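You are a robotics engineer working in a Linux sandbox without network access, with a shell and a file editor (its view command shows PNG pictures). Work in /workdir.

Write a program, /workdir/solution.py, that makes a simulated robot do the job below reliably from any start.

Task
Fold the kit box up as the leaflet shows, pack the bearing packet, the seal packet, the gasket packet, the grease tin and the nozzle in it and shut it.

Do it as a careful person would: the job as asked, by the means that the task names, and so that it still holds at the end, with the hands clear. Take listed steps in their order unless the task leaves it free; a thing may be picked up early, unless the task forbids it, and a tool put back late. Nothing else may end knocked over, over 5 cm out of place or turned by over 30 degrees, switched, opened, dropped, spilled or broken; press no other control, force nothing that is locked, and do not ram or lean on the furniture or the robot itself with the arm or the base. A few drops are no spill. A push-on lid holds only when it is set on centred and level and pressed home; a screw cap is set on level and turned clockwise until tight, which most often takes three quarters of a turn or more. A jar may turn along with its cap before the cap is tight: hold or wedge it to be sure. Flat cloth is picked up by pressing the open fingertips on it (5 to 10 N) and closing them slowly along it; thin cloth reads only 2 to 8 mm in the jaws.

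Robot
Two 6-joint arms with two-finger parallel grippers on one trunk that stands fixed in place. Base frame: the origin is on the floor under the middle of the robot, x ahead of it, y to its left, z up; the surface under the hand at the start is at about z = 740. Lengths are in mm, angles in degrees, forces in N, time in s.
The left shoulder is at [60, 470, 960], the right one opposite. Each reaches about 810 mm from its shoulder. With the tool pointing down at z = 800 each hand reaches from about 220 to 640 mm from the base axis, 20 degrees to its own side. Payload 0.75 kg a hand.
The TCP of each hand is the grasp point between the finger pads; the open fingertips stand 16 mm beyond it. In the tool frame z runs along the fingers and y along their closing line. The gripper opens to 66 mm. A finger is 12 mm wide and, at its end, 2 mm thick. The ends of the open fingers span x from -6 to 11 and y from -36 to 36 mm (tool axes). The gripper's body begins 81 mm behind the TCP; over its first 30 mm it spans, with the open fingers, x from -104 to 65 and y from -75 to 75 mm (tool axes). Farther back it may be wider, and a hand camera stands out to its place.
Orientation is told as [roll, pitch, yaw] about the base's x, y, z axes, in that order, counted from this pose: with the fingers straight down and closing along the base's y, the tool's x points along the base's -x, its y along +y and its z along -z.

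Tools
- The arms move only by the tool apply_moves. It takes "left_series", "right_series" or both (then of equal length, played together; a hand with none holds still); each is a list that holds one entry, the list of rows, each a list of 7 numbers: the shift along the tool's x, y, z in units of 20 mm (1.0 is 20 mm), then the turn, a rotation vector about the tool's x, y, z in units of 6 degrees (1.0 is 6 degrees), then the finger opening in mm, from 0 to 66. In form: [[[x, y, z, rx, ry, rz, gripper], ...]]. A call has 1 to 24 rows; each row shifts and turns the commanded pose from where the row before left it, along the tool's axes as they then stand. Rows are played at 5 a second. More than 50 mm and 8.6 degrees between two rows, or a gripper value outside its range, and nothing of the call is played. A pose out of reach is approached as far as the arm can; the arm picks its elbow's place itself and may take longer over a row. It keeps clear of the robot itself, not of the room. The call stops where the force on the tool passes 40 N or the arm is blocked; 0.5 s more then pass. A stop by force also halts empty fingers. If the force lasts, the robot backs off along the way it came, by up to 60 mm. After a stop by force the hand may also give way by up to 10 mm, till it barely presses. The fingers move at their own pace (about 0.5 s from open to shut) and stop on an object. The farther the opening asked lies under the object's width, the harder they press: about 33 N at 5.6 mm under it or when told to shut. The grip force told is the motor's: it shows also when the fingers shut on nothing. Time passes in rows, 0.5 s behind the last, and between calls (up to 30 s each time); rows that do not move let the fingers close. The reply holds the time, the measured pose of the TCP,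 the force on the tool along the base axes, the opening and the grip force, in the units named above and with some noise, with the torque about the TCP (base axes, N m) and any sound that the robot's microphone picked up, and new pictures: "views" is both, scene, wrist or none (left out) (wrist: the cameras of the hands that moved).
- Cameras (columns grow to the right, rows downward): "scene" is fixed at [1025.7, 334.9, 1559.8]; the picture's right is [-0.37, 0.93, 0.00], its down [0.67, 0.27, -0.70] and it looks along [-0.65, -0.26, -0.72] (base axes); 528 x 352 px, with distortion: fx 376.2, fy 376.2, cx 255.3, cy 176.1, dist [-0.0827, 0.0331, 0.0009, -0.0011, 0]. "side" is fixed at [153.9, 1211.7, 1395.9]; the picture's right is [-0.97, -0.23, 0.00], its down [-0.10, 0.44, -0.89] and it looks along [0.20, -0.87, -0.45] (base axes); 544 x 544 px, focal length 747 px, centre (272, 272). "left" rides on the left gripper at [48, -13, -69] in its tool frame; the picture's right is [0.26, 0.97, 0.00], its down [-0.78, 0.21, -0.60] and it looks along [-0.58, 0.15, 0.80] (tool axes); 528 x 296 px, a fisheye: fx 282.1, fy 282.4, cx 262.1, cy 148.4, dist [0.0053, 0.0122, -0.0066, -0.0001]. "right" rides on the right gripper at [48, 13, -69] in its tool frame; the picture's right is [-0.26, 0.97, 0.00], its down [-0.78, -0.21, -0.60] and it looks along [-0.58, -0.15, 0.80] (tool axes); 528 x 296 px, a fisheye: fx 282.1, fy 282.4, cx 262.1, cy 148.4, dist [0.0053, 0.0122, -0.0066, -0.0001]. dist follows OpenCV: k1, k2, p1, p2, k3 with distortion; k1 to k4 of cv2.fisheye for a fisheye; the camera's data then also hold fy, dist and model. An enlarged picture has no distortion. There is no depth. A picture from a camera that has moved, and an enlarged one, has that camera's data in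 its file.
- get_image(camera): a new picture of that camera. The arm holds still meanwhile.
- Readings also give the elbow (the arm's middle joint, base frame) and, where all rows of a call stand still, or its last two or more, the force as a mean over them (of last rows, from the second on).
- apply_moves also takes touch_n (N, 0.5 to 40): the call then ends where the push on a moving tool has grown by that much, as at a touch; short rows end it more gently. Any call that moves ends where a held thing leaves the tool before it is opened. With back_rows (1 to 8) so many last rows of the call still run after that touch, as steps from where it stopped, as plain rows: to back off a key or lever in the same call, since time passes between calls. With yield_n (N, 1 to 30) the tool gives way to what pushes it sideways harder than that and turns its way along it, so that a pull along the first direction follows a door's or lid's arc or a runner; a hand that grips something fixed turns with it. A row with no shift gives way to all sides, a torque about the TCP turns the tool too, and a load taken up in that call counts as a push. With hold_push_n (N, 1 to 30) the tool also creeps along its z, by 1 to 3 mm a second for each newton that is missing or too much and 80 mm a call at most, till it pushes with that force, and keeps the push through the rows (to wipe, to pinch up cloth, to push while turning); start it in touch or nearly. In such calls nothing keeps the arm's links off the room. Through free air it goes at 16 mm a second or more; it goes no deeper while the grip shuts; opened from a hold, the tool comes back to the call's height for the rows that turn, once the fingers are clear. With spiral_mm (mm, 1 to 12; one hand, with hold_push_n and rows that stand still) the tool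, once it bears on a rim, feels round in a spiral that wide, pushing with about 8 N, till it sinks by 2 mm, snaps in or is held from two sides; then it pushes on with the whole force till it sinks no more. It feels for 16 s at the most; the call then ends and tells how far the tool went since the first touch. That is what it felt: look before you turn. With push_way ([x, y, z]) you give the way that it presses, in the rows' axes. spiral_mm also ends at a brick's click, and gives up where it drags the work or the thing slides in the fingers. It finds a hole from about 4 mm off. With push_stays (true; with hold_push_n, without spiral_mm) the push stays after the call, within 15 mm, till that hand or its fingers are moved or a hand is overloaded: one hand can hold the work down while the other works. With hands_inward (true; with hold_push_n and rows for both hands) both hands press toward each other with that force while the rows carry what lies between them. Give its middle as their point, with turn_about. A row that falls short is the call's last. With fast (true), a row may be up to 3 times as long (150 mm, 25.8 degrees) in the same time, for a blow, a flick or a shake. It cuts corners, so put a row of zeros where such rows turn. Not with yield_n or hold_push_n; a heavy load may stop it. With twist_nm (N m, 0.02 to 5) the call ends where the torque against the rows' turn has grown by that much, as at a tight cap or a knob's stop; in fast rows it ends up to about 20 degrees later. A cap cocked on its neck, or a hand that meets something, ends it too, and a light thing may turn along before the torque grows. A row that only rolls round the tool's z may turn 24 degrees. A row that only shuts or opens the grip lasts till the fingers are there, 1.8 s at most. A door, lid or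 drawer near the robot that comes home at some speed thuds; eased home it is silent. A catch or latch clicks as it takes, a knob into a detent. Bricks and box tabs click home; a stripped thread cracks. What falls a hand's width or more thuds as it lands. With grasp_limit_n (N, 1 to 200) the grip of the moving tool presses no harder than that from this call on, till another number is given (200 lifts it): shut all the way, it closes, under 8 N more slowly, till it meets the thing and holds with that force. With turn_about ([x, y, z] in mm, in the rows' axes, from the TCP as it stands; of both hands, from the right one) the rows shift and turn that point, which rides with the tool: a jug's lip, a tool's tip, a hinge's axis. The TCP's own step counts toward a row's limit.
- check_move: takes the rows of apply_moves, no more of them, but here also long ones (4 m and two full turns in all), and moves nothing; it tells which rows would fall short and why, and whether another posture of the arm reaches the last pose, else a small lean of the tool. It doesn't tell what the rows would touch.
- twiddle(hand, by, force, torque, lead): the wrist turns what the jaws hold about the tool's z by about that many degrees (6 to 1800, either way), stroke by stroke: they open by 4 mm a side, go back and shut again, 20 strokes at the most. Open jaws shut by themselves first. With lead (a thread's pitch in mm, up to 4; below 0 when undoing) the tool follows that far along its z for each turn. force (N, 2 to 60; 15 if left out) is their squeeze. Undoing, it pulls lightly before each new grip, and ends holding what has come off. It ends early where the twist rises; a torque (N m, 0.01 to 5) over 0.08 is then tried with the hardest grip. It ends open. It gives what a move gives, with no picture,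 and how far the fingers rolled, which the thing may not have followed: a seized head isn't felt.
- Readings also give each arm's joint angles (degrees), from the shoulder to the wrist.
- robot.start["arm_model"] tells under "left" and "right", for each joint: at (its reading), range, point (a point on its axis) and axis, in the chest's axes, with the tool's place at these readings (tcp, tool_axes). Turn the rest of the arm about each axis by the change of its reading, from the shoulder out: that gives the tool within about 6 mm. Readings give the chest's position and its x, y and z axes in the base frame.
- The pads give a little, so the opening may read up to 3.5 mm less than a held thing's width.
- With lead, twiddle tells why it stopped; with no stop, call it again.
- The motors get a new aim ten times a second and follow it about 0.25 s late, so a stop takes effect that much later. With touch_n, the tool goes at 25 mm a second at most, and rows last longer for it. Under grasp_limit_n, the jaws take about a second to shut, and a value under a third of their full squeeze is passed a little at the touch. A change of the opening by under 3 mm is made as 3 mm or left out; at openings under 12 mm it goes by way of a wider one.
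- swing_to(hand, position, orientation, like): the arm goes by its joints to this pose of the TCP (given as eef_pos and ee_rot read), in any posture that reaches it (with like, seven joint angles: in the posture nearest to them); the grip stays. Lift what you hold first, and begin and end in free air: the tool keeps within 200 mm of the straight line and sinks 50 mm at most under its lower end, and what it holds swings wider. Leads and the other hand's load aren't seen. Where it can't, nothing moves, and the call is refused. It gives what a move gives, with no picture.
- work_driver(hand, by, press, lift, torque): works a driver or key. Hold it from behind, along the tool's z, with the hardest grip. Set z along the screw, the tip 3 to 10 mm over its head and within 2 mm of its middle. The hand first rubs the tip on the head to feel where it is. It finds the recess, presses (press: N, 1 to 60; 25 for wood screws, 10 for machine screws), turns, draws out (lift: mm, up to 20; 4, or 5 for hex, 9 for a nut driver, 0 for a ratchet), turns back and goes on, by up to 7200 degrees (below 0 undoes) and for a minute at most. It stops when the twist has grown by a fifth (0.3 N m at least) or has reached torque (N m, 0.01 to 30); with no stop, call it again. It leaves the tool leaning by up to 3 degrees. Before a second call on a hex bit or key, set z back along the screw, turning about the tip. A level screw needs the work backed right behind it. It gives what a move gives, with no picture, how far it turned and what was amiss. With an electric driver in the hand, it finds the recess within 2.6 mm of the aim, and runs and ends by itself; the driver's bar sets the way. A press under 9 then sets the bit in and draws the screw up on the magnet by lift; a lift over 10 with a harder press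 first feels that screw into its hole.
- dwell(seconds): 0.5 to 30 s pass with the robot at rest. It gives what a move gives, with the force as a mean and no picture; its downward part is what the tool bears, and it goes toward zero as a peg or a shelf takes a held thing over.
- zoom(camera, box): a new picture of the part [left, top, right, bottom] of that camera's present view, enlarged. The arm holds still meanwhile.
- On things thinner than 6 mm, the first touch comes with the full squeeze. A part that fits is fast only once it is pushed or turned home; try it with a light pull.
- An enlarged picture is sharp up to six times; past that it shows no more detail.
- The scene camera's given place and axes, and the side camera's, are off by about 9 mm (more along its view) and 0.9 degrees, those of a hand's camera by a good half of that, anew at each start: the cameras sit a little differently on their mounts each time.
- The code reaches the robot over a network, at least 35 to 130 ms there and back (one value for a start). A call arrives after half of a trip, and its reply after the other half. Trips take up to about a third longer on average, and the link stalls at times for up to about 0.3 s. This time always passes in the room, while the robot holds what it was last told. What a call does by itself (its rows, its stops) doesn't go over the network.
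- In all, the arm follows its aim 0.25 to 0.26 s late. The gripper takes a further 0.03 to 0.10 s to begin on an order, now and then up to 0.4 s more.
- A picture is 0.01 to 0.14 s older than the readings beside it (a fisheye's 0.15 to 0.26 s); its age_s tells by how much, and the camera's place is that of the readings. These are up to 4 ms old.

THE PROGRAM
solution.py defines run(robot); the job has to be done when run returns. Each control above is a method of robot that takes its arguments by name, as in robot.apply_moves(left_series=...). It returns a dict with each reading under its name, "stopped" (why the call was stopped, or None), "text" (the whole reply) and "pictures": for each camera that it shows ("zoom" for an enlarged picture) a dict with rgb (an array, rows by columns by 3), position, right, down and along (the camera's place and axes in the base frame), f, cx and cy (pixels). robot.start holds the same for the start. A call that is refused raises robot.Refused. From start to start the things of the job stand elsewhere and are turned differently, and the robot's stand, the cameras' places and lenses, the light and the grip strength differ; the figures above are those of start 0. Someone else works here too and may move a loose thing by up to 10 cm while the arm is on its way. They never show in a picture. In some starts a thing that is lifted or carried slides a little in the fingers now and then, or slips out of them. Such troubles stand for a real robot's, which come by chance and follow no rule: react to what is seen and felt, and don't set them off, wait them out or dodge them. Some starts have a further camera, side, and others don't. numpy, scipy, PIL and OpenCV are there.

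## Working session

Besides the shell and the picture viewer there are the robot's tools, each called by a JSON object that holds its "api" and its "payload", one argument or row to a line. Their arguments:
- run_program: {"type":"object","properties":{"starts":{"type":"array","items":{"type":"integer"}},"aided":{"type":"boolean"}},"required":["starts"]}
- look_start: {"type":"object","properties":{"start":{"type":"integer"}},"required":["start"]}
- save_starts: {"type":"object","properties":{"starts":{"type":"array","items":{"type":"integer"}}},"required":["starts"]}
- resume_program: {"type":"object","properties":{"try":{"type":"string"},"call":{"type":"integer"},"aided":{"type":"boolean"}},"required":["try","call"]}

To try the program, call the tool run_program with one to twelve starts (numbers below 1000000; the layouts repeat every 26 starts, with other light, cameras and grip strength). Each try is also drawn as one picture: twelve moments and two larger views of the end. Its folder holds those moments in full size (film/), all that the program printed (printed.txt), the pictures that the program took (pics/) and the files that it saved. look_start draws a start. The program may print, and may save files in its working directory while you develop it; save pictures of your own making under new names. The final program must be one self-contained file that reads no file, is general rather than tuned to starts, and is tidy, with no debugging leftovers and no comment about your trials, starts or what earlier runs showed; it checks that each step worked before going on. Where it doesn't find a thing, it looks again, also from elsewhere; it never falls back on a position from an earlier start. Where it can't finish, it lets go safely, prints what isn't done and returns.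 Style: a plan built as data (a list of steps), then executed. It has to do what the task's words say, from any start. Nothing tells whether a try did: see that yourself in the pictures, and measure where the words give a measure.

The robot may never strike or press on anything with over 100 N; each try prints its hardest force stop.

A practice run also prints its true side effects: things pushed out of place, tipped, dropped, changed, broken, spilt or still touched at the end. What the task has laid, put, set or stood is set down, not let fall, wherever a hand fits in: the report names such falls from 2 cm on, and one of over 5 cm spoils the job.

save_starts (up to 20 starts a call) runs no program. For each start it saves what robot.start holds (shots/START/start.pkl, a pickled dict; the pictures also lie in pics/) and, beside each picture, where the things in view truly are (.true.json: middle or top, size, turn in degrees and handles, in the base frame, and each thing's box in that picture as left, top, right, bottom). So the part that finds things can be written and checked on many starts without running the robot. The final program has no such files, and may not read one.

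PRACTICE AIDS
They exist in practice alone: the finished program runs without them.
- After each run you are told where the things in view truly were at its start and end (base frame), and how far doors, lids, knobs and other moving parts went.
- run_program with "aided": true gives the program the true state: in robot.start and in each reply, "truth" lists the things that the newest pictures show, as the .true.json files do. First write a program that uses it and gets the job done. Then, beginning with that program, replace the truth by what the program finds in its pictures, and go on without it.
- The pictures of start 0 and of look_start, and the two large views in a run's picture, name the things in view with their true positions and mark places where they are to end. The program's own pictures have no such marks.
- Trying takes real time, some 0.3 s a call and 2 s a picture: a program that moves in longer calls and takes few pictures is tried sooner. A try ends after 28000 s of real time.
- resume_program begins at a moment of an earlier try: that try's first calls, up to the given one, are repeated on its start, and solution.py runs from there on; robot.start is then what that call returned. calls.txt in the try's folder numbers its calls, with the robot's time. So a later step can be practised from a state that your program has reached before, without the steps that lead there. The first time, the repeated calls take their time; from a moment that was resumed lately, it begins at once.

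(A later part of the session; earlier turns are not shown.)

View /workdir/tmp/ov0.png

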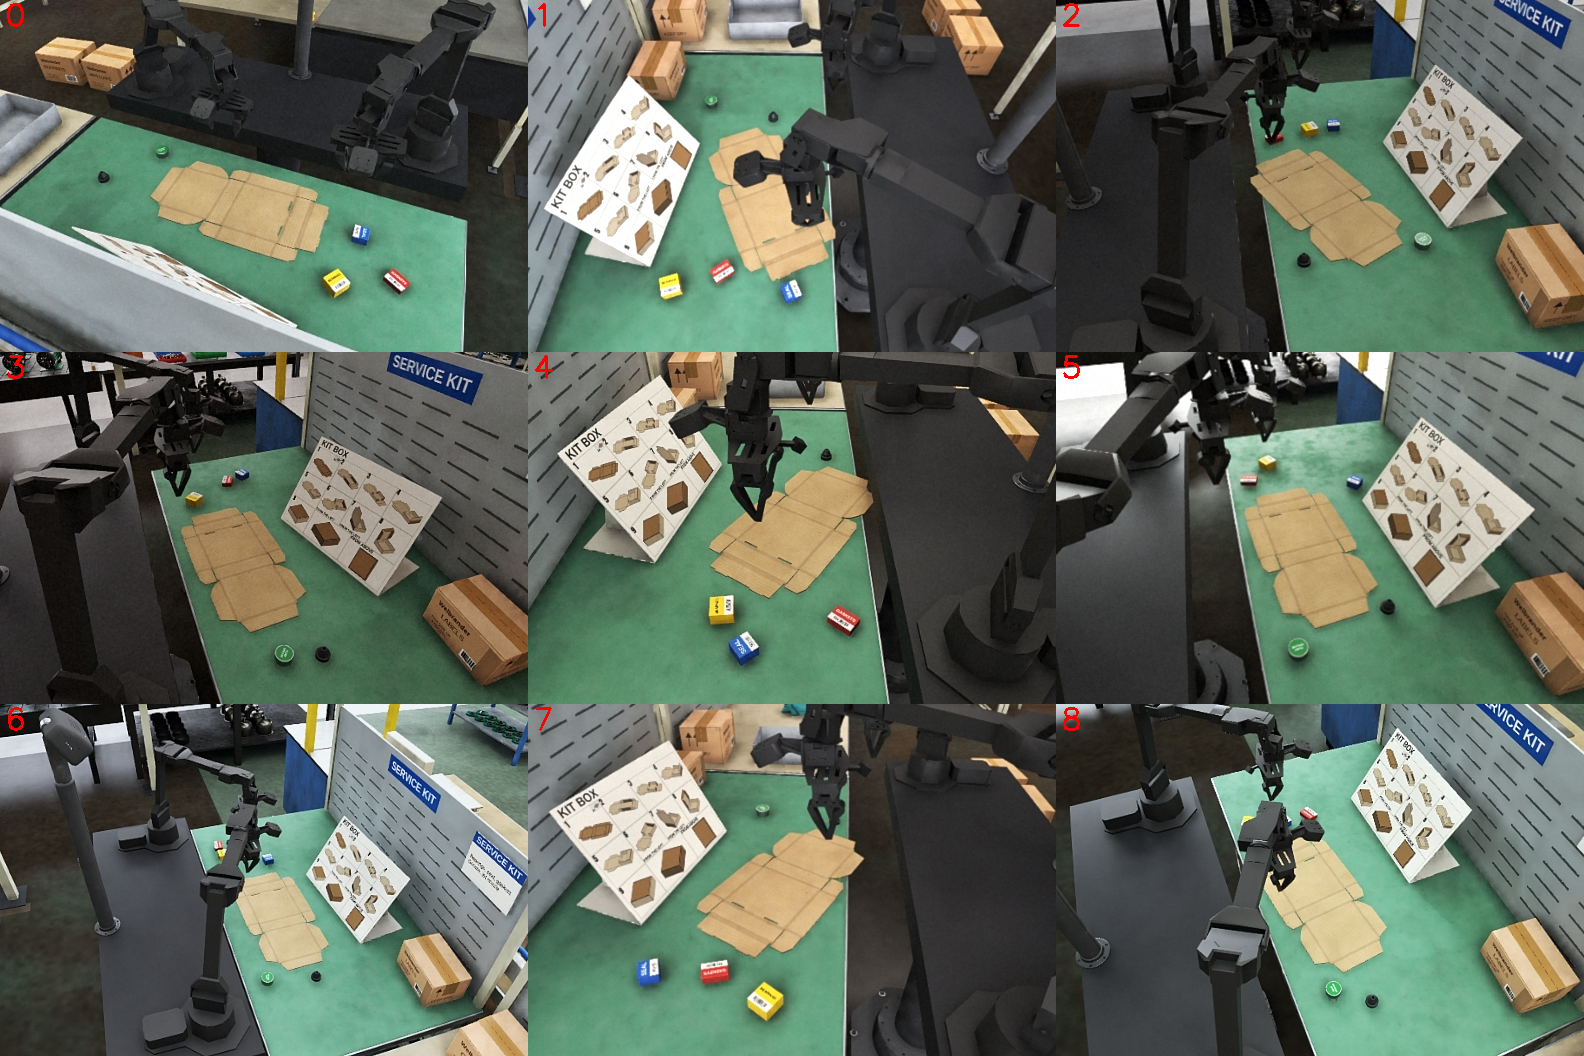

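View /workdir/tmp/ov1.png

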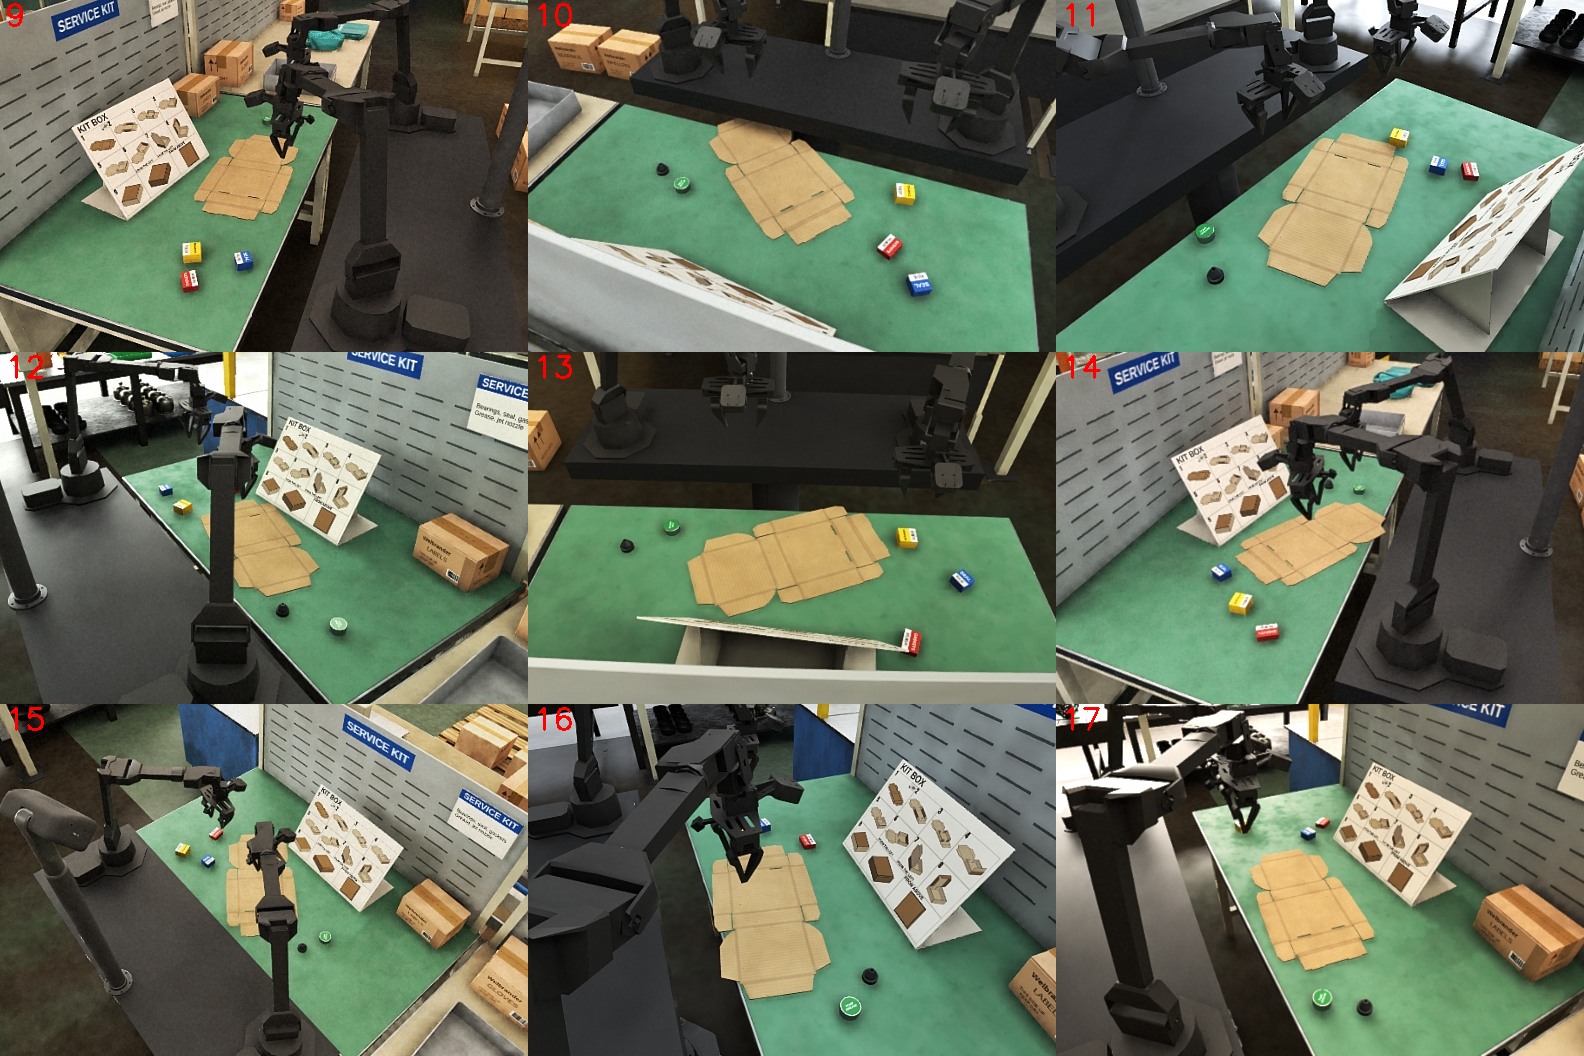

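View /workdir/tmp/ov2.png

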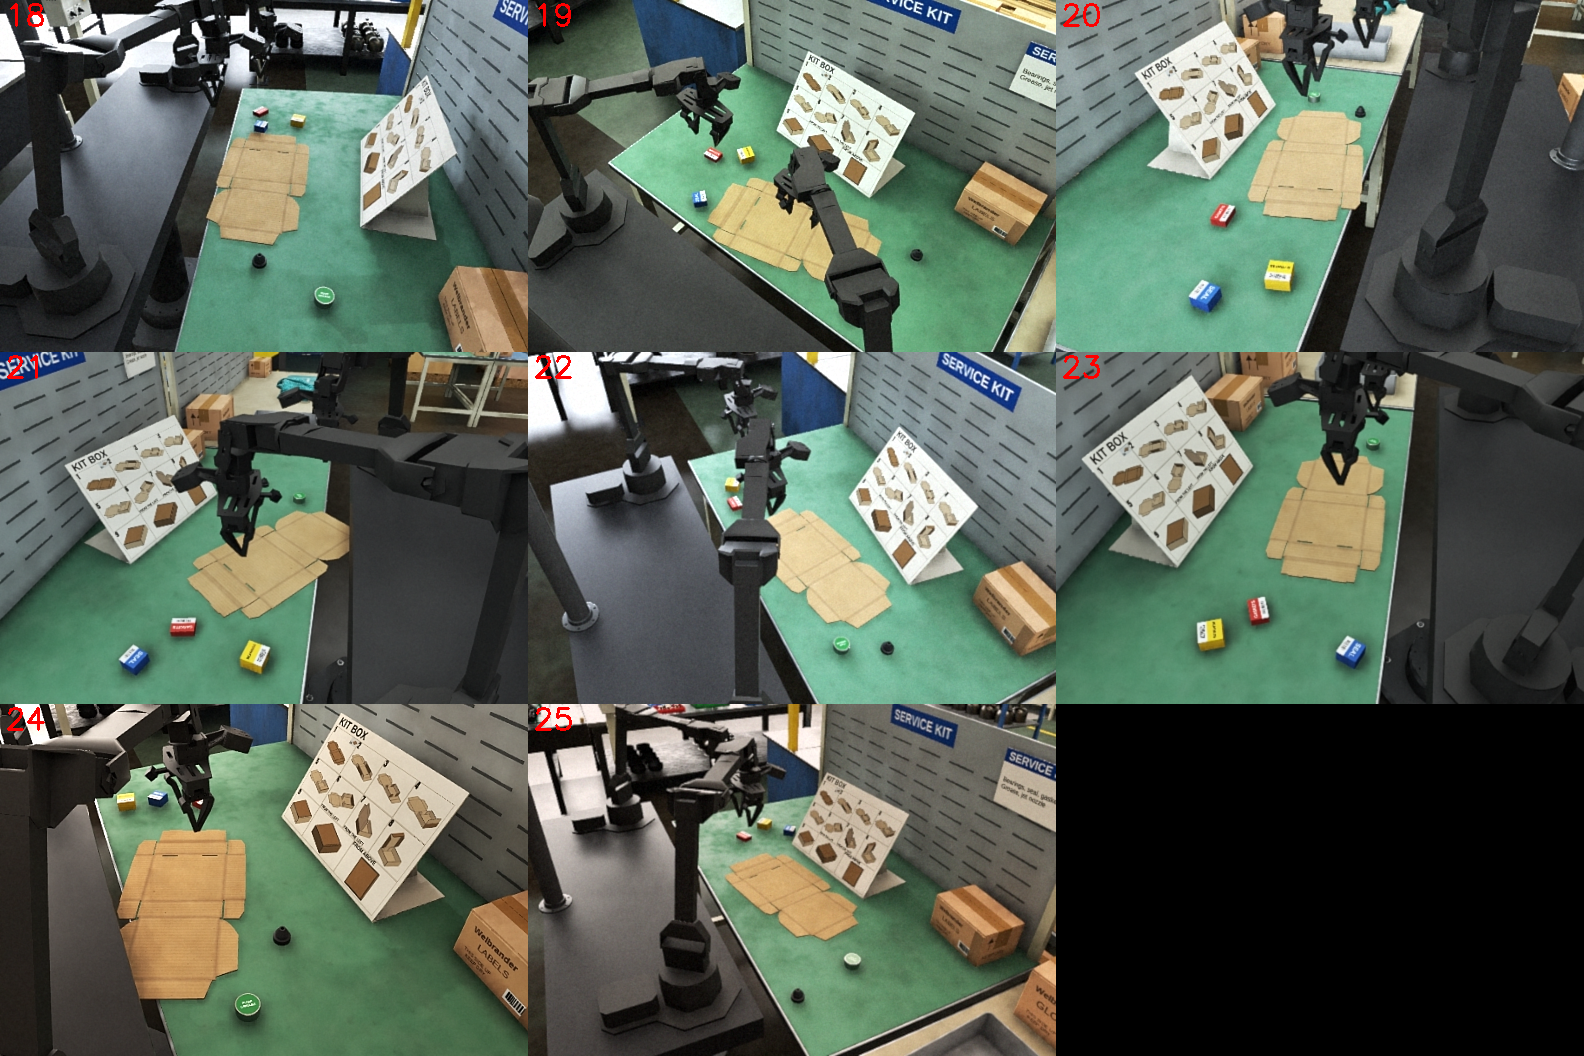

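```bash
cd /workdir; cat > solution.py <<'E'
import numpy as np, json
def run(robot):
    print([m for m in dir(robot) if not m.startswith('_')])
    print(json.dumps(robot.start.get('truth'),default=str))
    for box in ([20,30,200,200],[20,60,110,150],[80,30,170,120],[50,120,140,210],[110,70,200,160]):
        r=robot.zoom(camera='scene',box=box)
        print(r['text'])
        print({k:(v.shape if k=='rgb' else v) for k,v in r['pictures']['zoom'].items()})
    r=robot.get_image(camera='side')
    print(r.keys())
    r=robot.dwell(seconds=0.5)
    print(r.keys())
    print(r.get('truth'))
E
cat shots/23/pics/000_side.json
```

```text
{"position": [-226.0, -1446.8, 1507.3], "right": [0.9083, -0.4182, 0.0], "down": [-0.156, -0.3389, -0.9278], "along": [0.388, 0.8428, -0.3731], "f": 747.3, "cx": 272.0, "cy": 272.0, "age_s": 0.034}
```

{"api": "run_program", "payload": {
  "starts": [23],
  "aided": true
}}

```text
start 23: the program ran to its end; ended at 1 s after 7 calls; force stops 0; side effects: none; picture: runs/003_start23/film.png
truly, at the start (base frame, mm): kit box middle [425.0, 76.0, 741.0], turned -177.0 degrees; bearing packet middle [579.0, 450.0, 754.0], turned 116.0 degrees; kit box inside top [425.0, 74.0, 743.0], turned -177.0 degrees; seal packet middle [313.0, 428.0, 753.0], turned 69.0 degrees; gasket packet middle [511.0, 373.0, 749.0], turned -63.0 degrees; grease tin middle [365.0, -310.0, 751.0], turned 154.0 degrees; nozzle middle [512.0, -375.0, 755.0], turned -13.0 degrees; kit box right back ear middle [321.0, -34.0, 741.0], turned to 0.0 degrees (shut 90.0, open 0.0); kit box back wall middle [431.0, -29.0, 741.0], turned to -0.0 degrees (shut 90.0, open 0.0); kit box right lid wing middle [336.0, -137.0, 741.0], turned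 to 0.0 degrees (shut 90.0, open 0.0); kit box lid middle [436.0, -129.0, 741.0], turned to 0.0 degrees (shut 90.0, open 0.0); kit box right side middle [315.0, 70.0, 741.0], turned to 0.0 degrees (shut 90.0, open 0.0); kit box inner wall middle [417.0, 234.0, 741.0], turned to 0.0 degrees (shut 90.0, open 0.0); kit box left back ear middle [540.0, -23.0, 741.0], turned to 0.0 degrees (shut 90.0, open 0.0); kit box lid flap middle [441.0, -225.0, 741.0], turned to 0.0 degrees (shut 90.0, open 0.0); kit box wall top middle [419.0, 208.0, 741.0], turned to -0.0 degrees (shut 90.0, open 0.0)
truly, at the end (base frame, mm): kit box middle [425.0, 76.0, 741.0], turned -177.0 degrees; bearing packet middle [579.0, 450.0, 754.0], turned 116.0 degrees; kit box inside top [425.0, 74.0, 743.0], turned -177.0 degrees; seal packet middle [313.0, 428.0, 753.0], turned 69.0 degrees; gasket packet middle [511.0, 373.0, 749.0], turned -63.0 degrees; grease tin middle [365.0, -310.0, 751.0], turned 154.0 degrees; nozzle middle [512.0, -375.0, 755.0], turned -13.0 degrees; kit box right back ear middle [321.0, -34.0, 741.0], turned to 0.0 degrees (shut 90.0, open 0.0); kit box back wall middle [431.0, -29.0, 741.0], turned to -0.0 degrees (shut 90.0, open 0.0); kit box right lid wing middle [336.0, -137.0, 741.0], turned to 0.0 degrees (shut 90.0, open 0.0); kit box lid middle [436.0, -129.0, 741.0], turned to 0.0 degrees (shut 90.0, open 0.0); kit box right side middle [315.0, 70.0, 741.0], turned to 0.0 degrees (shut 90.0, open 0.0); kit box inner wall middle [417.0, 234.0, 741.0], turned to 0.0 degrees (shut 90.0, open 0.0); kit box left back ear middle [540.0, -23.0, 741.0], turned to 0.0 degrees (shut 90.0, open 0.0); kit box lid flap middle [441.0, -225.0, 741.0], turned to 0.0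 degrees (shut 90.0, open 0.0); kit box wall top middle [419.0, 208.0, 741.0], turned to -0.0 degrees (shut 90.0, open 0.0)
truly, parts that move: kit box right back ear turns from 90 (shut) to 0 (open) degrees: 0 at the start, 0 to 0 on the way, 0 at the end; kit box back wall turns from 90 (shut) to 0 (open) degrees: -0 at the start, -0 to -0 on the way, -0 at the end; kit box right lid wing turns from 90 (shut) to 0 (open) degrees: 0 at the start, 0 to 0 on the way, 0 at the end; kit box lid turns from 90 (shut) to 0 (open) degrees: 0 at the start, 0 to 0 on the way, 0 at the end; kit box right side turns from 90 (shut) to 0 (open) degrees: 0 at the start, 0 to 0 on the way, 0 at the end; kit box inner wall turns from 90 (shut) to 0 (open) degrees: 0 at the start, 0 to 0 on the way, 0 at the end; kit box left back ear turns from 90 (shut) to 0 (open) degrees: 0 at the start, 0 to 0 on the way, 0 at the end; kit box lid flap turns from 90 (shut) to 0 (open) degrees: 0 at the start, 0 to 0 on the way, 0 at the end
t': 0, 'foot_top_z': [740.0, 768.0]}, {'name': 'kit box inside', 'top': [425.0, 74.0, 743.0], 'size': [146.0, 126.0], 'yaw': -177.0}, {'name': 'seal packet', 'centre': [313.0, 428.0, 753.0], 'size': [40.0, 40.0, 26.0], 'yaw': 69.0, 'tilt': 0, 'foot_top_z': [740.0, 766.0]}, {'name': 'gasket packet', 'centre': [511.0, 373.0, 749.0], 'size': [52.0, 36.0, 18.0], 'yaw': -63.0, 'tilt': 0, 'foot_top_z': [740.0, 758.0]}, {'name': 'grease tin', 'centre': [365.0, -310.0, 751.0], 'size': [43.0, 43.0, 22.0], 'yaw': 154.0, 'tilt': 0, 'foot_top_z': [740.0, 762.0]}, {'name': 'nozzle', 'centre': [512.0, -375.0, 755.0], 'size': [34.0, 34.0, 30.0], 'yaw': -13.0, 'tilt': 0, 'foot_top_z': [740.0, 770.0]}, {'name': 'kit box right back ear', 'centre': [321.0, -34.0, 741.0], 'handles':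 [[326.0, -54.0, 741.0]], 'moves': 'turns', 'axis': [-1.0, -0.05, 0.0], 'pivot': [319.0, -8.0, 741.0], 'now': 0.0, 'shut_open': [90.0, 0.0]}, {'name': 'kit box back wall', 'centre': [431.0, -29.0, 741.0], 'moves': 'turns', 'axis': [-1.0, -0.05, 0.0], 'pivot': [429.0, -6.0, 741.0], 'now': -0.0, 'shut_open': [90.0, 0.0]}, {'name': 'kit box right lid wing', 'centre': [336.0, -137.0, 741.0], 'handles': [[324.0, -149.0, 741.0]], 'moves': 'turns', 'axis': [-0.05, 1.0, 0.0], 'pivot': [354.0, -134.0, 741.0], 'now': 0.0, 'shut_open': [90.0, 0.0]}, {'name': 'kit box lid', 'centre': [436.0, -129.0, 741.0], 'moves': 'turns', 'axis': [-1.0, -0.05, 0.0], 'pivot': [432.0, -53.0, 741.0], 'now': 0.0, 'shut_open': [90.0, 0.0]}, {'name': 'kit box right side', 'centre': [315.0, 70.0, 741.0], 'moves': 'turns', 'axis': [-0.05, 1.0, 0.0], 'pivot': [339.0, 71.0, 741.0], 'now': 0.0, 'shut_open': [90.0, 0.0]}, {'name': 'kit box inner wall', 'centre': [417.0, 234.0, 741.0], 'handles': [[416.0, 249.0, 741.0]], 'moves': 'turns', 'axis': [1.0, 0.05, 0.0], 'pivot': [418.0, 211.0, 741.0], 'now': 0.0, 'shut_open': [90.0, 0.0]}, {'name': 'kit box left back ear', 'centre': [540.0, -23.0, 741.0], 'handles': [[532.0, -44.0, 741.0]], 'moves': 'turns', 'axis': [-1.0, -0.05, 0.0], 'pivot': [540.0, 3.0, 741.0], 'now': 0.0, 'shut_open': [90.0, 0.0]}, {'name': 'kit box lid flap', 'centre': [441.0, -225.0, 741.0], 'handles': [[441.0, -237.0, 741.0]], 'moves': 'turns', 'axis': [-1.0, -0.05, 0.0], 'pivot': [440.0, -206.0, 741.0], 'now': 0.0, 'shut_open': [90.0, 0.0]}, {'name': 'kit box wall top', 'centre': [419.0, 208.0, 741.0], 'moves': 'turns', 'axis': [1.0, 0.05, 0.0], 'pivot': [419.0, 204.0, 741.0], 'now': -0.0, 'shut_open': [90.0, 0.0]}]
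```

```bash
cd /workdir; ls -R runs/003_start23; cut -c1-600 runs/003_start23/printed.txt | head -60; cat runs/003_start23/calls.txt
```

```text
runs/003_start23:
calls.txt
film
film.png
pics
printed.txt
solution.py

runs/003_start23/film:
00_0s.png
01_0s.png
02_0s.png
03_0s.png
04_0s.png
05_0s.png
06_1s.png
07_1s.png
08_1s.png
09_1s.png
10_1s.png
11_1s.png

runs/003_start23/pics:
000_left.json
000_left.png
000_right.json
000_right.png
000_scene.json
000_scene.png
000_side.json
000_side.png
001_zoom.json
001_zoom.png
002_zoom.json
002_zoom.png
003_zoom.json
003_zoom.png
004_zoom.json
004_zoom.png
005_zoom.json
005_zoom.png
006_side.json
006_side.png
['Refused', 'start']
[{"name": "kit box", "centre": [425.0, 76.0, 741.0], "size": [173.0, 163.0, 3.0], "yaw": -177.0, "tilt": 0, "foot_top_z": [740.0, 743.0]}, {"name": "bearing packet", "centre": [579.0, 450.0, 754.0], "size": [46.0, 46.0, 28.0], "yaw": 116.0, "tilt": 0, "foot_top_z": [740.0, 768.0]}, {"name": "kit box inside", "top": [425.0, 74.0, 743.0], "size": [146.0, 126.0], "yaw": -177.0}, {"name": "seal packet", "centre": [313.0, 428.0, 753.0], "size": [40.0, 40.0, 26.0], "yaw": 69.0, "tilt": 0, "foot_top_z": [740.0, 766.0]}, {"name": "gasket packet", "centre": [511.0, 373.0, 749.0], "size": [52.0, 36.0, 1
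2.02 times; it has an f, cx and cy of its own
{'position': array([ 276.6,  849.8, 1437.5]), 'right': array([-0.9722, -0.2341,  0.    ]), 'down': array([-0.1582,  0.657 , -0.7371]), 'along': array([ 0.1726, -0.7166, -0.6758]), 'f': 858.0, 'cx': 564.8, 'cy': 304.8, 'age_s': 0.047, 'rgb': (354, 528, 3)}
3.80 times; it has an f, cx and cy of its own
{'position': array([ 276.6,  849.8, 1437.5]), 'right': array([-0.9722, -0.2341,  0.    ]), 'down': array([-0.1582,  0.657 , -0.7371]), 'along': array([ 0.1726, -0.7166, -0.6758]), 'f': 1613.8, 'cx': 1002.1, 'cy': 454.3, 'age_s': 0.031, 'rgb': (354, 528, 3)}
3.81 times; it has an f, cx and cy of its own
{'position': array([ 276.6,  849.8, 1437.5]), 'right': array([-0.9722, -0.2341,  0.    ]), 'down': array([-0.1582,  0.657 , -0.7371]), 'along': array([ 0.1726, -0.7166, -0.6758]), 'f': 1615.3, 'cx': 767.5, 'cy': 568.6, 'age_s': 0.038, 'rgb': (354, 528, 3)}
3.86 times; it has an f, cx and cy of its own
{'position': array([ 276.6,  849.8, 1437.5]), 'right': array([-0.9722, -0.2341,  0.    ]), 'down': array([-0.1582,  0.657 , -0.7371]), 'along': array([ 0.1726, -0.7166, -0.6758]), 'f': 1639.9, 'cx': 891.8, 'cy': 221.2, 'age_s': 0.031, 'rgb': (354, 528, 3)}
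3.87 times; it has an f, cx and cy of its own
{'position': array([ 276.6,  849.8, 1437.5]), 'right': array([-0.9722, -0.2341,  0.    ]), 'down': array([-0.1582,  0.657 , -0.7371]), 'along': array([ 0.1726, -0.7166, -0.6758]), 'f': 1643.1, 'cx': 656.0, 'cy': 416.6, 'age_s': 0.024, 'rgb': (354, 528, 3)}
dict_keys(['stopped', 'text', 'taken', 'truth', 'pictures'])
dict_keys(['stopped', 'text', 't', 'left_eef_pos', 'left_ee_rot', 'left_wrist_force', 'left_mean force', 'left_ft_torque', 'left_width', 'left_gripper_force', 'left_joint angles', 'left_elbow', 'right_eef_pos', 'right_ee_rot', 'right_wrist_force', 'right_mean force', 'right_ft_torque', 'right_width', 'right_gripper_force', 'right_joint angles', 'right_elbow', 'chest position', 'chest axes', 'truth', 'pictures'])
[{'name': 'kit box', 'centre': [425.0, 76.0, 741.0], 'size': [173.0, 163.0, 3.0], 'yaw': -177.0, 'tilt': 0, 'foot_top_z': [740.0, 743.0]}, {'name': 'bearing packet', 'centre': [579.0, 450.0, 754.0], 'size': [46.0, 46.0, 28.0], 'yaw': 116.0, 'tilt': 0, 'foot_top_z': [740.0, 768.0]}, {'name': 'kit box inside', 'top': [425.0, 74.0, 743.0], 'size': [146.0, 126.0], 'yaw': -177.0}, {'name': 'seal packet', 'centre': [313.0, 428.0, 753.0], 'size': [40.0, 40.0, 26.0], 'yaw': 69.0, 'tilt': 0, 'foot_top_z': [740.0, 766.0]}, {'name': 'gasket packet', 'centre': [511.0, 373.0, 749.0], 'size': [52.0, 36.0, 1
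1 0.1 s zoom
2 0.1 s zoom
3 0.1 s zoom
4 0.2 s zoom
5 0.3 s zoom
6 0.3 s get_image
7 1.4 s dwell
```

View /workdir/runs/003_start23/pics/001_zoom.png

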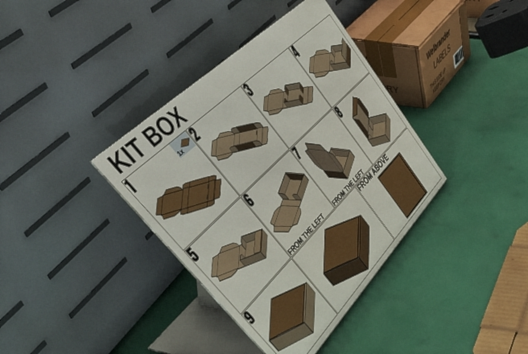

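View /workdir/runs/003_start23/film.png

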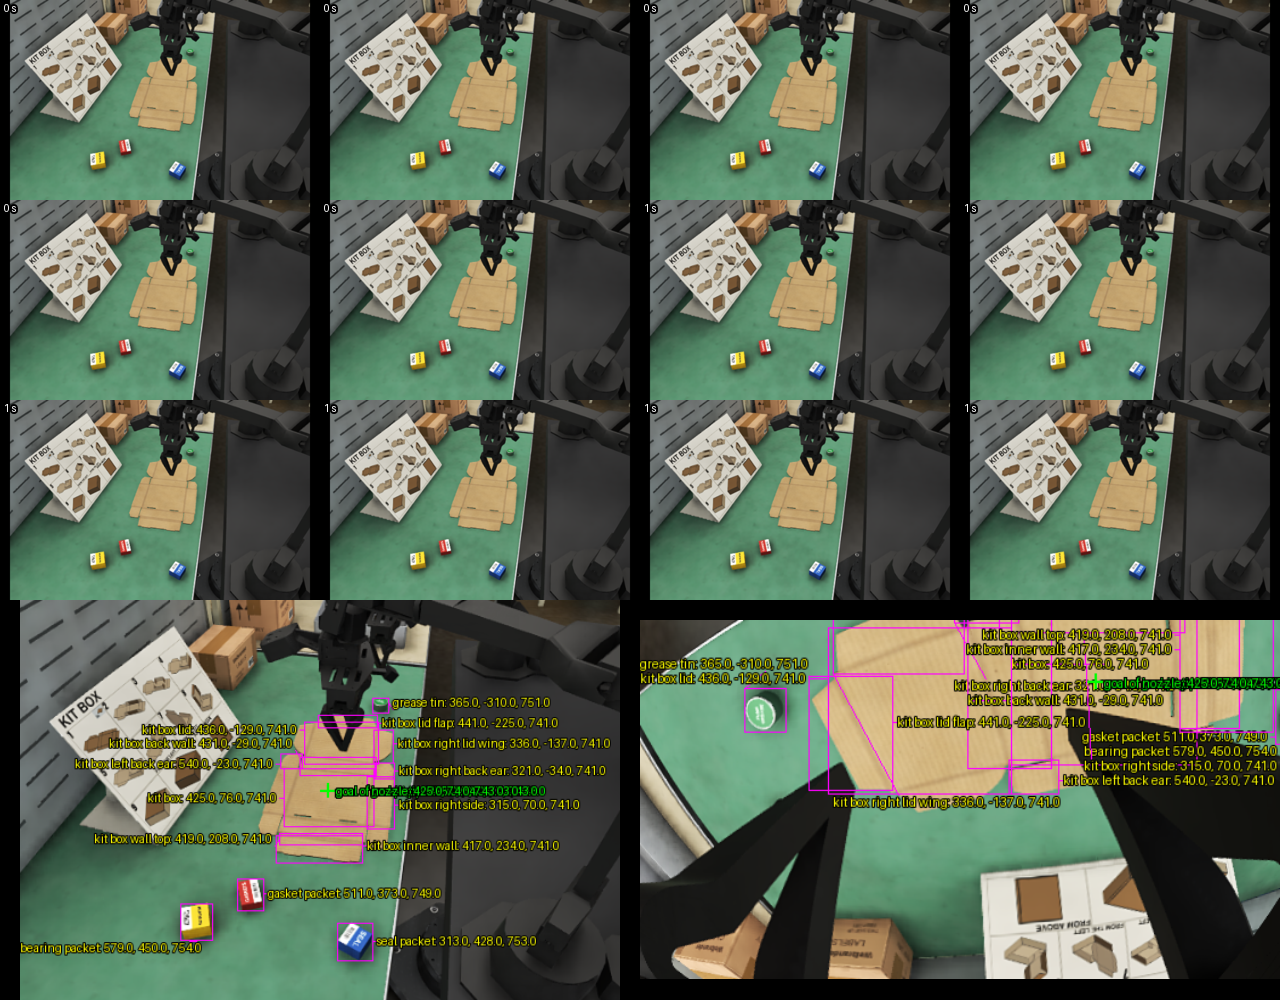

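```bash
mkdir -p /workdir/dev; cd /workdir; cat > dev/base0.py <<'E'
import numpy as np, json, pickle, cv2
from scipy.spatial.transform import Rotation as Rot
np.set_printoptions(precision=1, suppress=True, linewidth=200)
R0=np.diag([-1.,1,-1])
def R_of(rpy): return Rot.from_euler('xyz',rpy,degrees=True).as_matrix()@R0
def rpy_of(R): return Rot.from_matrix(R@R0).as_euler('xyz',degrees=True)
def rows_to(p0,Ra,p1,Rb,g,step=30,turn=7.5,nmin=1):
    rv=Rot.from_matrix(Ra.T@Rb).as_rotvec()
    n=max(nmin,int(np.ceil(np.linalg.norm(p1-p0)/step)),int(np.ceil(np.degrees(np.linalg.norm(rv))/turn)))
    rows=[];R=Ra
    for i in range(n):
        d=R.T@(p1-p0)/n/20
        rows.append([*map(float,d),*map(float,np.degrees(rv)/n/6),float(g)])
        R=R@Rot.from_rotvec(rv/n).as_matrix()
    return rows
class A:
    def __init__(s,robot):
        s.r=robot; s.last=robot.start; s.g={'left':66,'right':66}
    def pose(s,h): return np.array(s.last[h+'_eef_pos']),R_of(s.last[h+'_ee_rot'])
    def show(s,h,tag=''):
        l=s.last
        print(tag,h,'t',l['t'],l[h+'_eef_pos'],l[h+'_ee_rot'],'F',l[h+'_wrist_force'],'w',l[h+'_width'],l[h+'_gripper_force'],'J',l[h+'_joint angles'],l['stopped'])
    def go(s,h,p,rpy,g=None,**kw):
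        if g is not None: s.g[h]=g
        rows=rows_to(*s.pose(h),np.array(p,float),R_of(rpy),s.g[h])
        for i in range(0,len(rows),24):
            s.last=s.r.apply_moves(**{h+'_series':[rows[i:i+24]]},**kw)
        s.show(h,f'go {p} {rpy}')
    def rel(s,h,rows,**kw):
        s.last=s.r.apply_moves(**{h+'_series':[rows]},**kw)
        s.show(h,f'rel {rows[0]}x{len(rows)}')
E
cat dev/base0.py > solution.py; cat >> solution.py <<'E'
def run(robot):
    a=A(robot)
    a.go('right',[350,-300,1000],[0,0,0])
    a.go('left',[440,130,1000],[0,-20,0])
    r=robot.get_image(camera='left')
    for box in ([130,20,400,200],):
        robot.zoom(camera='left',box=box)
    a.go('left',[480,100,980],[0,-30,0])
    r=robot.get_image(camera='left')
    for y in (0,70,140):
        for x in (100,200,300):
            robot.zoom(camera='left',box=[x,y,x+140,y+80])
    for i in range(4):
        a.rel('left',[[0,0,0,0,0,0,66]])
    for i in range(4):
        a.rel('left',[[0,0.1,0,0,0,0,66]])
    for i in range(4):
        a.rel('left',[[0,-0.1,0,0,0,0,66]])
    print(a.last['text'])
    a.go('left',[425,76,1000],[0,30,0])
    r=robot.get_image(camera='left')
    print(r['text'])
    print(json.dumps(r['truth']))
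    r=robot.zoom(camera='left',box=[0,0,528,296])
    for y in (0,75,150):
        for x in (0,130,260):
            r=robot.zoom(camera='left',box=[x,y,x+260,y+146])
    print(r['text'])
    print(robot.check_move(left_series=[[[0,20,0,0,0,0,66]]]))
E
```

```text
(no output)
```

{"api": "run_program", "payload": {
  "starts": [23],
  "aided": true
}}

```text
start 23: the program ran to its end; ended at 18 s after 40 calls; force stops 0; side effects: none; picture: runs/004_start23/film.png
truly, at the start (base frame, mm): kit box middle [425.0, 76.0, 741.0], turned -177.0 degrees; bearing packet middle [579.0, 450.0, 754.0], turned 116.0 degrees; kit box inside top [425.0, 74.0, 743.0], turned -177.0 degrees; seal packet middle [313.0, 428.0, 753.0], turned 69.0 degrees; gasket packet middle [511.0, 373.0, 749.0], turned -63.0 degrees; grease tin middle [365.0, -310.0, 751.0], turned 154.0 degrees; nozzle middle [512.0, -375.0, 755.0], turned -13.0 degrees; kit box right back ear middle [321.0, -34.0, 741.0], turned to 0.0 degrees (shut 90.0, open 0.0); kit box back wall middle [431.0, -29.0, 741.0], turned to -0.0 degrees (shut 90.0, open 0.0); kit box right lid wing middle [336.0, -137.0, 741.0], turned to 0.0 degrees (shut 90.0, open 0.0); kit box lid middle [436.0, -129.0, 741.0], turned to 0.0 degrees (shut 90.0, open 0.0); kit box right side middle [315.0, 70.0, 741.0], turned to 0.0 degrees (shut 90.0, open 0.0); kit box inner wall middle [417.0, 234.0, 741.0], turned to 0.0 degrees (shut 90.0, open 0.0); kit box left back ear middle [540.0, -23.0, 741.0], turned to 0.0 degrees (shut 90.0, open 0.0); kit box lid flap middle [441.0, -225.0, 741.0], turned to 0.0 degrees (shut 90.0, open 0.0); kit box wall top middle [419.0, 208.0, 741.0], turned to -0.0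 degrees (shut 90.0, open 0.0)
truly, at the end (base frame, mm): kit box middle [425.0, 76.0, 741.0], turned -177.0 degrees; bearing packet middle [579.0, 450.0, 754.0], turned 116.0 degrees; kit box inside top [425.0, 74.0, 743.0], turned -177.0 degrees; seal packet middle [313.0, 428.0, 753.0], turned 69.0 degrees; gasket packet middle [511.0, 373.0, 749.0], turned -63.0 degrees; grease tin middle [365.0, -310.0, 751.0], turned 154.0 degrees; nozzle middle [512.0, -375.0, 755.0], turned -13.0 degrees; kit box left side middle [535.0, 81.0, 741.0], turned to 0.0 degrees (shut 90.0, open 0.0); kit box back wall middle [431.0, -29.0, 741.0], turned to -0.0 degrees (shut 90.0, open 0.0); kit box front wall middle [420.0, 181.0, 741.0], turned to -0.0 degrees (shut 90.0, open 0.0); kit box lid flap middle [441.0, -225.0, 741.0], turned to 0.0 degrees (shut 90.0, open 0.0); kit box right side middle [315.0, 70.0, 741.0], turned to 0.0 degrees (shut 90.0, open 0.0); kit box wall top middle [419.0, 208.0, 741.0], turned to -0.0 degrees (shut 90.0, open 0.0); kit box left back ear middle [540.0, -23.0, 741.0], turned to 0.0 degrees (shut 90.0, open 0.0); kit box left front ear middle [530.0, 189.0, 741.0], turned to -0.0 degrees (shut 90.0, open 0.0); kit box inner wall middle [417.0, 234.0, 741.0], turned to 0.0 degrees (shut 90.0, open 0.0)
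truly, parts that move: kit box right back ear turns from 90 (shut) to 0 (open) degrees: 0 at the start, 0 to 0 on the way, 0 at the end; kit box back wall turns from 90 (shut) to 0 (open) degrees: -0 at the start, -0 to -0 on the way, -0 at the end; kit box right lid wing turns from 90 (shut) to 0 (open) degrees: 0 at the start, 0 to 0 on the way, 0 at the end; kit box lid turns from 90 (shut) to 0 (open) degrees: 0 at the start, 0 to 0 on the way, 0 at the end; kit box right side turns from 90 (shut) to 0 (open) degrees: 0 at the start, 0 to 0 on the way, 0 at the end; kit box inner wall turns from 90 (shut) to 0 (open) degrees: 0 at the start, 0 to 0 on the way, 0 at the end; kit box left back ear turns from 90 (shut) to 0 (open) degrees: 0 at the start, 0 to 0 on the way, 0 at the end; kit box lid flap turns from 90 (shut) to 0 (open) degrees: 0 at the start, 0 to 0 on the way, 0 at the end
8.0], 'yaw': 116.0, 'tilt': 0, 'foot_top_z': [740.0, 768.0]}, {'name': 'kit box inside', 'top': [425.0, 74.0, 743.0], 'size': [146.0, 126.0], 'yaw': -177.0}, {'name': 'seal packet', 'centre': [313.0, 428.0, 753.0], 'size': [40.0, 40.0, 26.0], 'yaw': 69.0, 'tilt': 0, 'foot_top_z': [740.0, 766.0]}, {'name': 'gasket packet', 'centre': [511.0, 373.0, 749.0], 'size': [52.0, 36.0, 18.0], 'yaw': -63.0, 'tilt': 0, 'foot_top_z': [740.0, 758.0]}, {'name': 'grease tin', 'centre': [365.0, -310.0, 751.0], 'size': [43.0, 43.0, 22.0], 'yaw': 154.0, 'tilt': 0, 'foot_top_z': [740.0, 762.0]}, {'name': 'nozzle', 'centre': [512.0, -375.0, 755.0], 'size': [34.0, 34.0, 30.0], 'yaw': -13.0, 'tilt': 0, 'foot_top_z': [740.0, 770.0]}, {'name': 'kit box left side', 'centre': [535.0, 81.0, 741.0], 'moves': 'turns', 'axis': [0.05, -1.0, 0.0], 'pivot': [512.0, 80.0, 741.0], 'now': 0.0, 'shut_open': [90.0, 0.0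]}, {'name': 'kit box back wall', 'centre': [431.0, -29.0, 741.0], 'moves': 'turns', 'axis': [-1.0, -0.05, 0.0], 'pivot': [429.0, -6.0, 741.0], 'now': -0.0, 'shut_open': [90.0, 0.0]}, {'name': 'kit box front wall', 'centre': [420.0, 181.0, 741.0], 'moves': 'turns', 'axis': [1.0, 0.05, 0.0], 'pivot': [421.0, 157.0, 741.0], 'now': -0.0, 'shut_open': [90.0, 0.0]}, {'name': 'kit box lid flap', 'centre': [441.0, -225.0, 741.0], 'handles': [[441.0, -237.0, 741.0]], 'moves': 'turns', 'axis': [-1.0, -0.05, 0.0], 'pivot': [440.0, -206.0, 741.0], 'now': 0.0, 'shut_open': [90.0, 0.0]}, {'name': 'kit box right side', 'centre': [315.0, 70.0, 741.0], 'moves': 'turns', 'axis': [-0.05, 1.0, 0.0], 'pivot': [339.0, 71.0, 741.0], 'now': 0.0, 'shut_open': [90.0, 0.0]}, {'name': 'kit box wall top', 'centre': [419.0, 208.0, 741.0], 'moves': 'turns', 'axis': [1.0, 0.05, 0.0], 'pivot': [419.0, 204.0, 741.0], 'now': -0.0, 'shut_open': [90.0, 0.0]}, {'name': 'kit box left back ear', 'centre': [540.0, -23.0, 741.0], 'handles': [[532.0, -44.0, 741.0]], 'moves': 'turns', 'axis': [-1.0, -0.05, 0.0], 'pivot': [540.0, 3.0, 741.0], 'now': 0.0, 'shut_open': [90.0, 0.0]}, {'name': 'kit box left front ear', 'centre': [530.0, 189.0, 741.0], 'handles': [[519.0, 211.0, 741.0]], 'moves': 'turns', 'axis': [1.0, 0.05, 0.0], 'pivot': [532.0, 159.0, 741.0], 'now': -0.0, 'shut_open': [90.0, 0.0]}, {'name': 'kit box inner wall', 'centre': [417.0, 234.0, 741.0], 'handles': [[416.0, 249.0, 741.0]], 'moves': 'turns', 'axis': [1.0, 0.05, 0.0], 'pivot': [418.0, 211.0, 741.0], 'now': 0.0, 'shut_open': [90.0, 0.0]}], 'pictures': {}}
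```

```bash
cd /workdir; cut -c1-700 runs/004_start23/printed.txt | head -70; ls runs/004_start23/pics/*.png; cat > tmp/mont.py <<'E'
import sys,cv2,numpy as np
out=sys.argv[1]; nc=int(sys.argv[2]); sc=float(sys.argv[3]); fs=sys.argv[4:]
ims=[]
for f in fs:
    im=cv2.imread(f)
    if sc<0: im=im[::-1,::-1].copy()
    im=cv2.resize(im,None,fx=abs(sc),fy=abs(sc),interpolation=cv2.INTER_AREA if abs(sc)<1 else cv2.INTER_CUBIC)
    cv2.putText(im,f.split('/')[-1][:-4],(3,12),0,0.45,(0,255,255),1)
    ims.append(im)
H=max(i.shape[0] for i in ims);W=max(i.shape[1] for i in ims)
nr=(len(ims)+nc-1)//nc
M=np.zeros((nr*H,nc*W,3),np.uint8)
for k,im in enumerate(ims):
    M[k//nc*H:k//nc*H+im.shape[0],k%nc*W:k%nc*W+im.shape[1]]=im
cv2.imwrite(out,M)
E
```

```text
go [350, -300, 1000] [0, 0, 0] right t 2.4 [351.2, -297.3, 998.1] [0.4, 0.3, -0.2] F [4.0, 3.9, 1.6] w 66.0 0.0 J [30.4, -2.6, 0.0, 105.1, 0.5, 77.7, 30.5] None
go [440, 130, 1000] [0, -20, 0] left t 4.3 [438.4, 133.2, 998.3] [0.7, -19.5, -0.2] F [-4.8, 5.3, -1.8] w 66.0 0.1 J [47.4, 20.8, 0.0, 75.4, -15.5, 71.4, 50.7] None
go [480, 100, 980] [0, -30, 0] left t 5.5 [480.5, 100.2, 980.2] [0.0, -30.0, 0.1] F [-5.0, 5.1, -1.3] w 66.0 0.1 J [49.1, 27.8, 0.0, 70.7, -25.1, 63.2, 56.9] None
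rel [0, 0, 0, 0, 0, 0, 66]x1 left t 6.8 [480.9, 99.3, 980.6] [-0.1, -30.2, 0.1] F [-4.9, 5.7, -0.7] w 66.0 0.1 J [49.1, 27.9, 0.0, 70.4, -25.1, 63.2, 56.9] None
rel [0, 0, 0, 0, 0, 0, 66]x1 left t 7.7 [481.0, 99.1, 980.7] [-0.2, -30.2, 0.1] F [-4.5, 4.6, -0.7] w 66.0 0.1 J [49.1, 28.0, 0.0, 70.4, -25.1, 63.1, 56.9] None
rel [0, 0, 0, 0, 0, 0, 66]x1 left t 8.5 [481.0, 99.0, 980.8] [-0.2, -30.2, 0.1] F [-4.2, 5.7, -0.7] w 66.0 0.1 J [49.1, 28.0, 0.0, 70.3, -25.1, 63.1, 56.9] None
rel [0, 0, 0, 0, 0, 0, 66]x1 left t 9.2 [481.1, 98.9, 980.9] [-0.2, -30.2, 0.1] F [-4.6, 5.7, -0.3] w 66.0 0.2 J [49.1, 28.0, 0.0, 70.3, -25.1, 63.1, 56.9] None
rel [0, 0.1, 0, 0, 0, 0, 66]x1 left t 10.0 [481.6, 98.3, 981.4] [-0.4, -30.3, 0.1] F [0.8, -0.6, 1.4] w 66.0 0.0 J [49.1, 28.0, 0.0, 70.3, -25.1, 62.9, 56.9] None
rel [0, 0.1, 0, 0, 0, 0, 66]x1 left t 10.8 [481.4, 98.6, 979.7] [-0.3, -30.3, 0.0] F [3.5, -4.3, 1.0] w 66.0 0.0 J [49.1, 28.0, 0.0, 70.6, -25.1, 62.7, 56.9] None
rel [0, 0.1, 0, 0, 0, 0, 66]x1 left t 11.5 [480.6, 98.9, 976.8] [-0.2, -30.1, -0.2] F [4.2, -4.3, 1.8] w 66.0 0.1 J [49.1, 28.0, 0.0, 71.1, -25.1, 62.4, 56.9] None
rel [0, 0.1, 0, 0, 0, 0, 66]x1 left t 12.3 [481.1, 101.6, 973.4] [0.2, -29.9, -0.2] F [5.6, -6.4, 0.3] w 66.0 0.0 J [48.9, 28.0, 0.0, 71.7, -25.1, 62.1, 56.9] None
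rel [0, -0.1, 0, 0, 0, 0, 66]x1 left t 13.0 [480.8, 102.2, 973.1] [0.2, -29.8, -0.2] F [2.4, -2.5, -1.4] w 66.0 0.0 J [48.8, 27.9, 0.0, 71.8, -25.1, 62.1, 56.9] None
rel [0, -0.1, 0, 0, 0, 0, 66]x1 left t 13.8 [480.6, 102.9, 973.1] [0.4, -29.7, -0.2] F [-2.5, 2.8, -2.1] w 66.0 0.0 J [48.8, 27.9, 0.0, 71.8, -25.1, 62.3, 56.9] None
rel [0, -0.1, 0, 0, 0, 0, 66]x1 left t 14.5 [481.8, 101.9, 976.8] [0.1, -30.0, 0.1] F [-3.9, 4.2, -2.7] w 66.0 0.0 J [48.9, 27.9, 0.0, 71.1, -25.1, 62.7, 57.0] None
rel [0, -0.1, 0, 0, 0, 0, 66]x1 left t 15.3 [481.5, 99.7, 980.2] [-0.1, -30.2, 0.1] F [-4.5, 5.9, -1.5] w 66.0 0.0 J [49.0, 27.9, 0.0, 70.6, -25.1, 63.0, 57.0] None
t: 15.3
left_eef_pos: [481.5, 99.7, 980.2]
left_ee_rot: [-0.1, -30.2, 0.1]
left_wrist_force: [-4.5, 5.9, -1.5]
left_ft_torque: [-0.01, 0.0, -0.08]
left_width: 66.0
left_gripper_force: 0.0
left_joint angles: [49.0, 27.9, 0.0, 70.6, -25.1, 63.0, 57.0]
left_elbow: [187.0, 324.0, 1196.9]
right_eef_pos: [350.1, -298.1, 997.5]
right_ee_rot: [0.3, 0.3, -0.1]
right_wrist_force: [2.0, 1.5, -0.2]
right_ft_torque: [-0.01, 0.07, -0.07]
right_width: 66.0
right_gripper_force: 0.0
right_joint angles: [30.4, -2.8, 0.0, 105.4, 0.5, 77.6, 30.4]
right_elbow: [99.1, -446.9, 1262.9]
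left joints allow a turn about the tool's z of: [230.0, -110.0]
chest position: [-0.0, -0.0, 960.1]
chest axes: [[1.0, 0.0, 0.0], [0.0, 1.0, 0.0], [0.0, 0.0, 1.0]]
go [425, 76, 1000] [0, 30, 0] left t 17.2 [446.1, 82.1, 993.3] [-0.3, 5.0, -0.6] F [-2.8, 1.9, 1.6] w 66.0 0.1 J [43.8, 54.8, 0.0, 14.2, 4.0, 114.5, 44.7] None
taken
[{"name": "kit box", "centre": [425.0, 76.0, 741.0], "size": [173.0, 163.0, 3.0], "yaw": -177.0, "tilt": 0, "foot_top_z": [740.0, 743.0]}, {"name": "bearing packet", "centre": [579.0, 450.0, 754.0], "size": [46.0, 46.0, 28.0], "yaw": 116.0, "tilt": 0, "foot_top_z": [740.0, 768.0]}, {"name": "kit box inside", "top": [425.0, 74.0, 743.0], "size": [146.0, 126.0], "yaw": -177.0}, {"name": "seal packet", "centre": [313.0, 428.0, 753.0], "size": [40.0, 40.0, 26.0], "yaw": 69.0, "tilt": 0, "foot_top_z": [740.0, 766.0]}, {"name": "gasket packet", "centre": [511.0, 373.0, 749.0], "size": [52.0, 36.0, 18.0], "yaw": -63.0, "tilt": 0, "foot_top_z": [740.0, 758.0]}, {"name": "grease tin", "centre": [365.
1.26 times; it has an f, cx and cy of its own
{'stopped': None, 'text': 'every row is in reach', 'every row is in reach': '', 'truth': [{'name': 'kit box', 'centre': [425.0, 76.0, 741.0], 'size': [173.0, 163.0, 3.0], 'yaw': -177.0, 'tilt': 0, 'foot_top_z': [740.0, 743.0]}, {'name': 'bearing packet', 'centre': [579.0, 450.0, 754.0], 'size': [46.0, 46.0, 28.0], 'yaw': 116.0, 'tilt': 0, 'foot_top_z': [740.0, 768.0]}, {'name': 'kit box inside', 'top': [425.0, 74.0, 743.0], 'size': [146.0, 126.0], 'yaw': -177.0}, {'name': 'seal packet', 'centre': [313.0, 428.0, 753.0], 'size': [40.0, 40.0, 26.0], 'yaw': 69.0, 'tilt': 0, 'foot_top_z': [740.0, 766.0]}, {'name': 'gasket packet', 'centre': [511.0, 373.0, 749.0], 'size': [52.0, 36.0, 18.0], 'yaw'
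runs/004_start23/pics/000_left.png
runs/004_start23/pics/000_right.png
runs/004_start23/pics/000_scene.png
runs/004_start23/pics/000_side.png
runs/004_start23/pics/003_left.png
runs/004_start23/pics/004_zoom.png
runs/004_start23/pics/007_left.png
runs/004_start23/pics/008_zoom.png
runs/004_start23/pics/009_zoom.png
runs/004_start23/pics/010_zoom.png
runs/004_start23/pics/011_zoom.png
runs/004_start23/pics/012_zoom.png
runs/004_start23/pics/013_zoom.png
runs/004_start23/pics/014_zoom.png
runs/004_start23/pics/015_zoom.png
runs/004_start23/pics/016_zoom.png
runs/004_start23/pics/032_left.png
runs/004_start23/pics/033_zoom.png
runs/004_start23/pics/034_zoom.png
runs/004_start23/pics/035_zoom.png
runs/004_start23/pics/036_zoom.png
runs/004_start23/pics/037_zoom.png
runs/004_start23/pics/038_zoom.png
runs/004_start23/pics/039_zoom.png
runs/004_start23/pics/040_zoom.png
runs/004_start23/pics/041_zoom.png
runs/004_start23/pics/042_zoom.png
```

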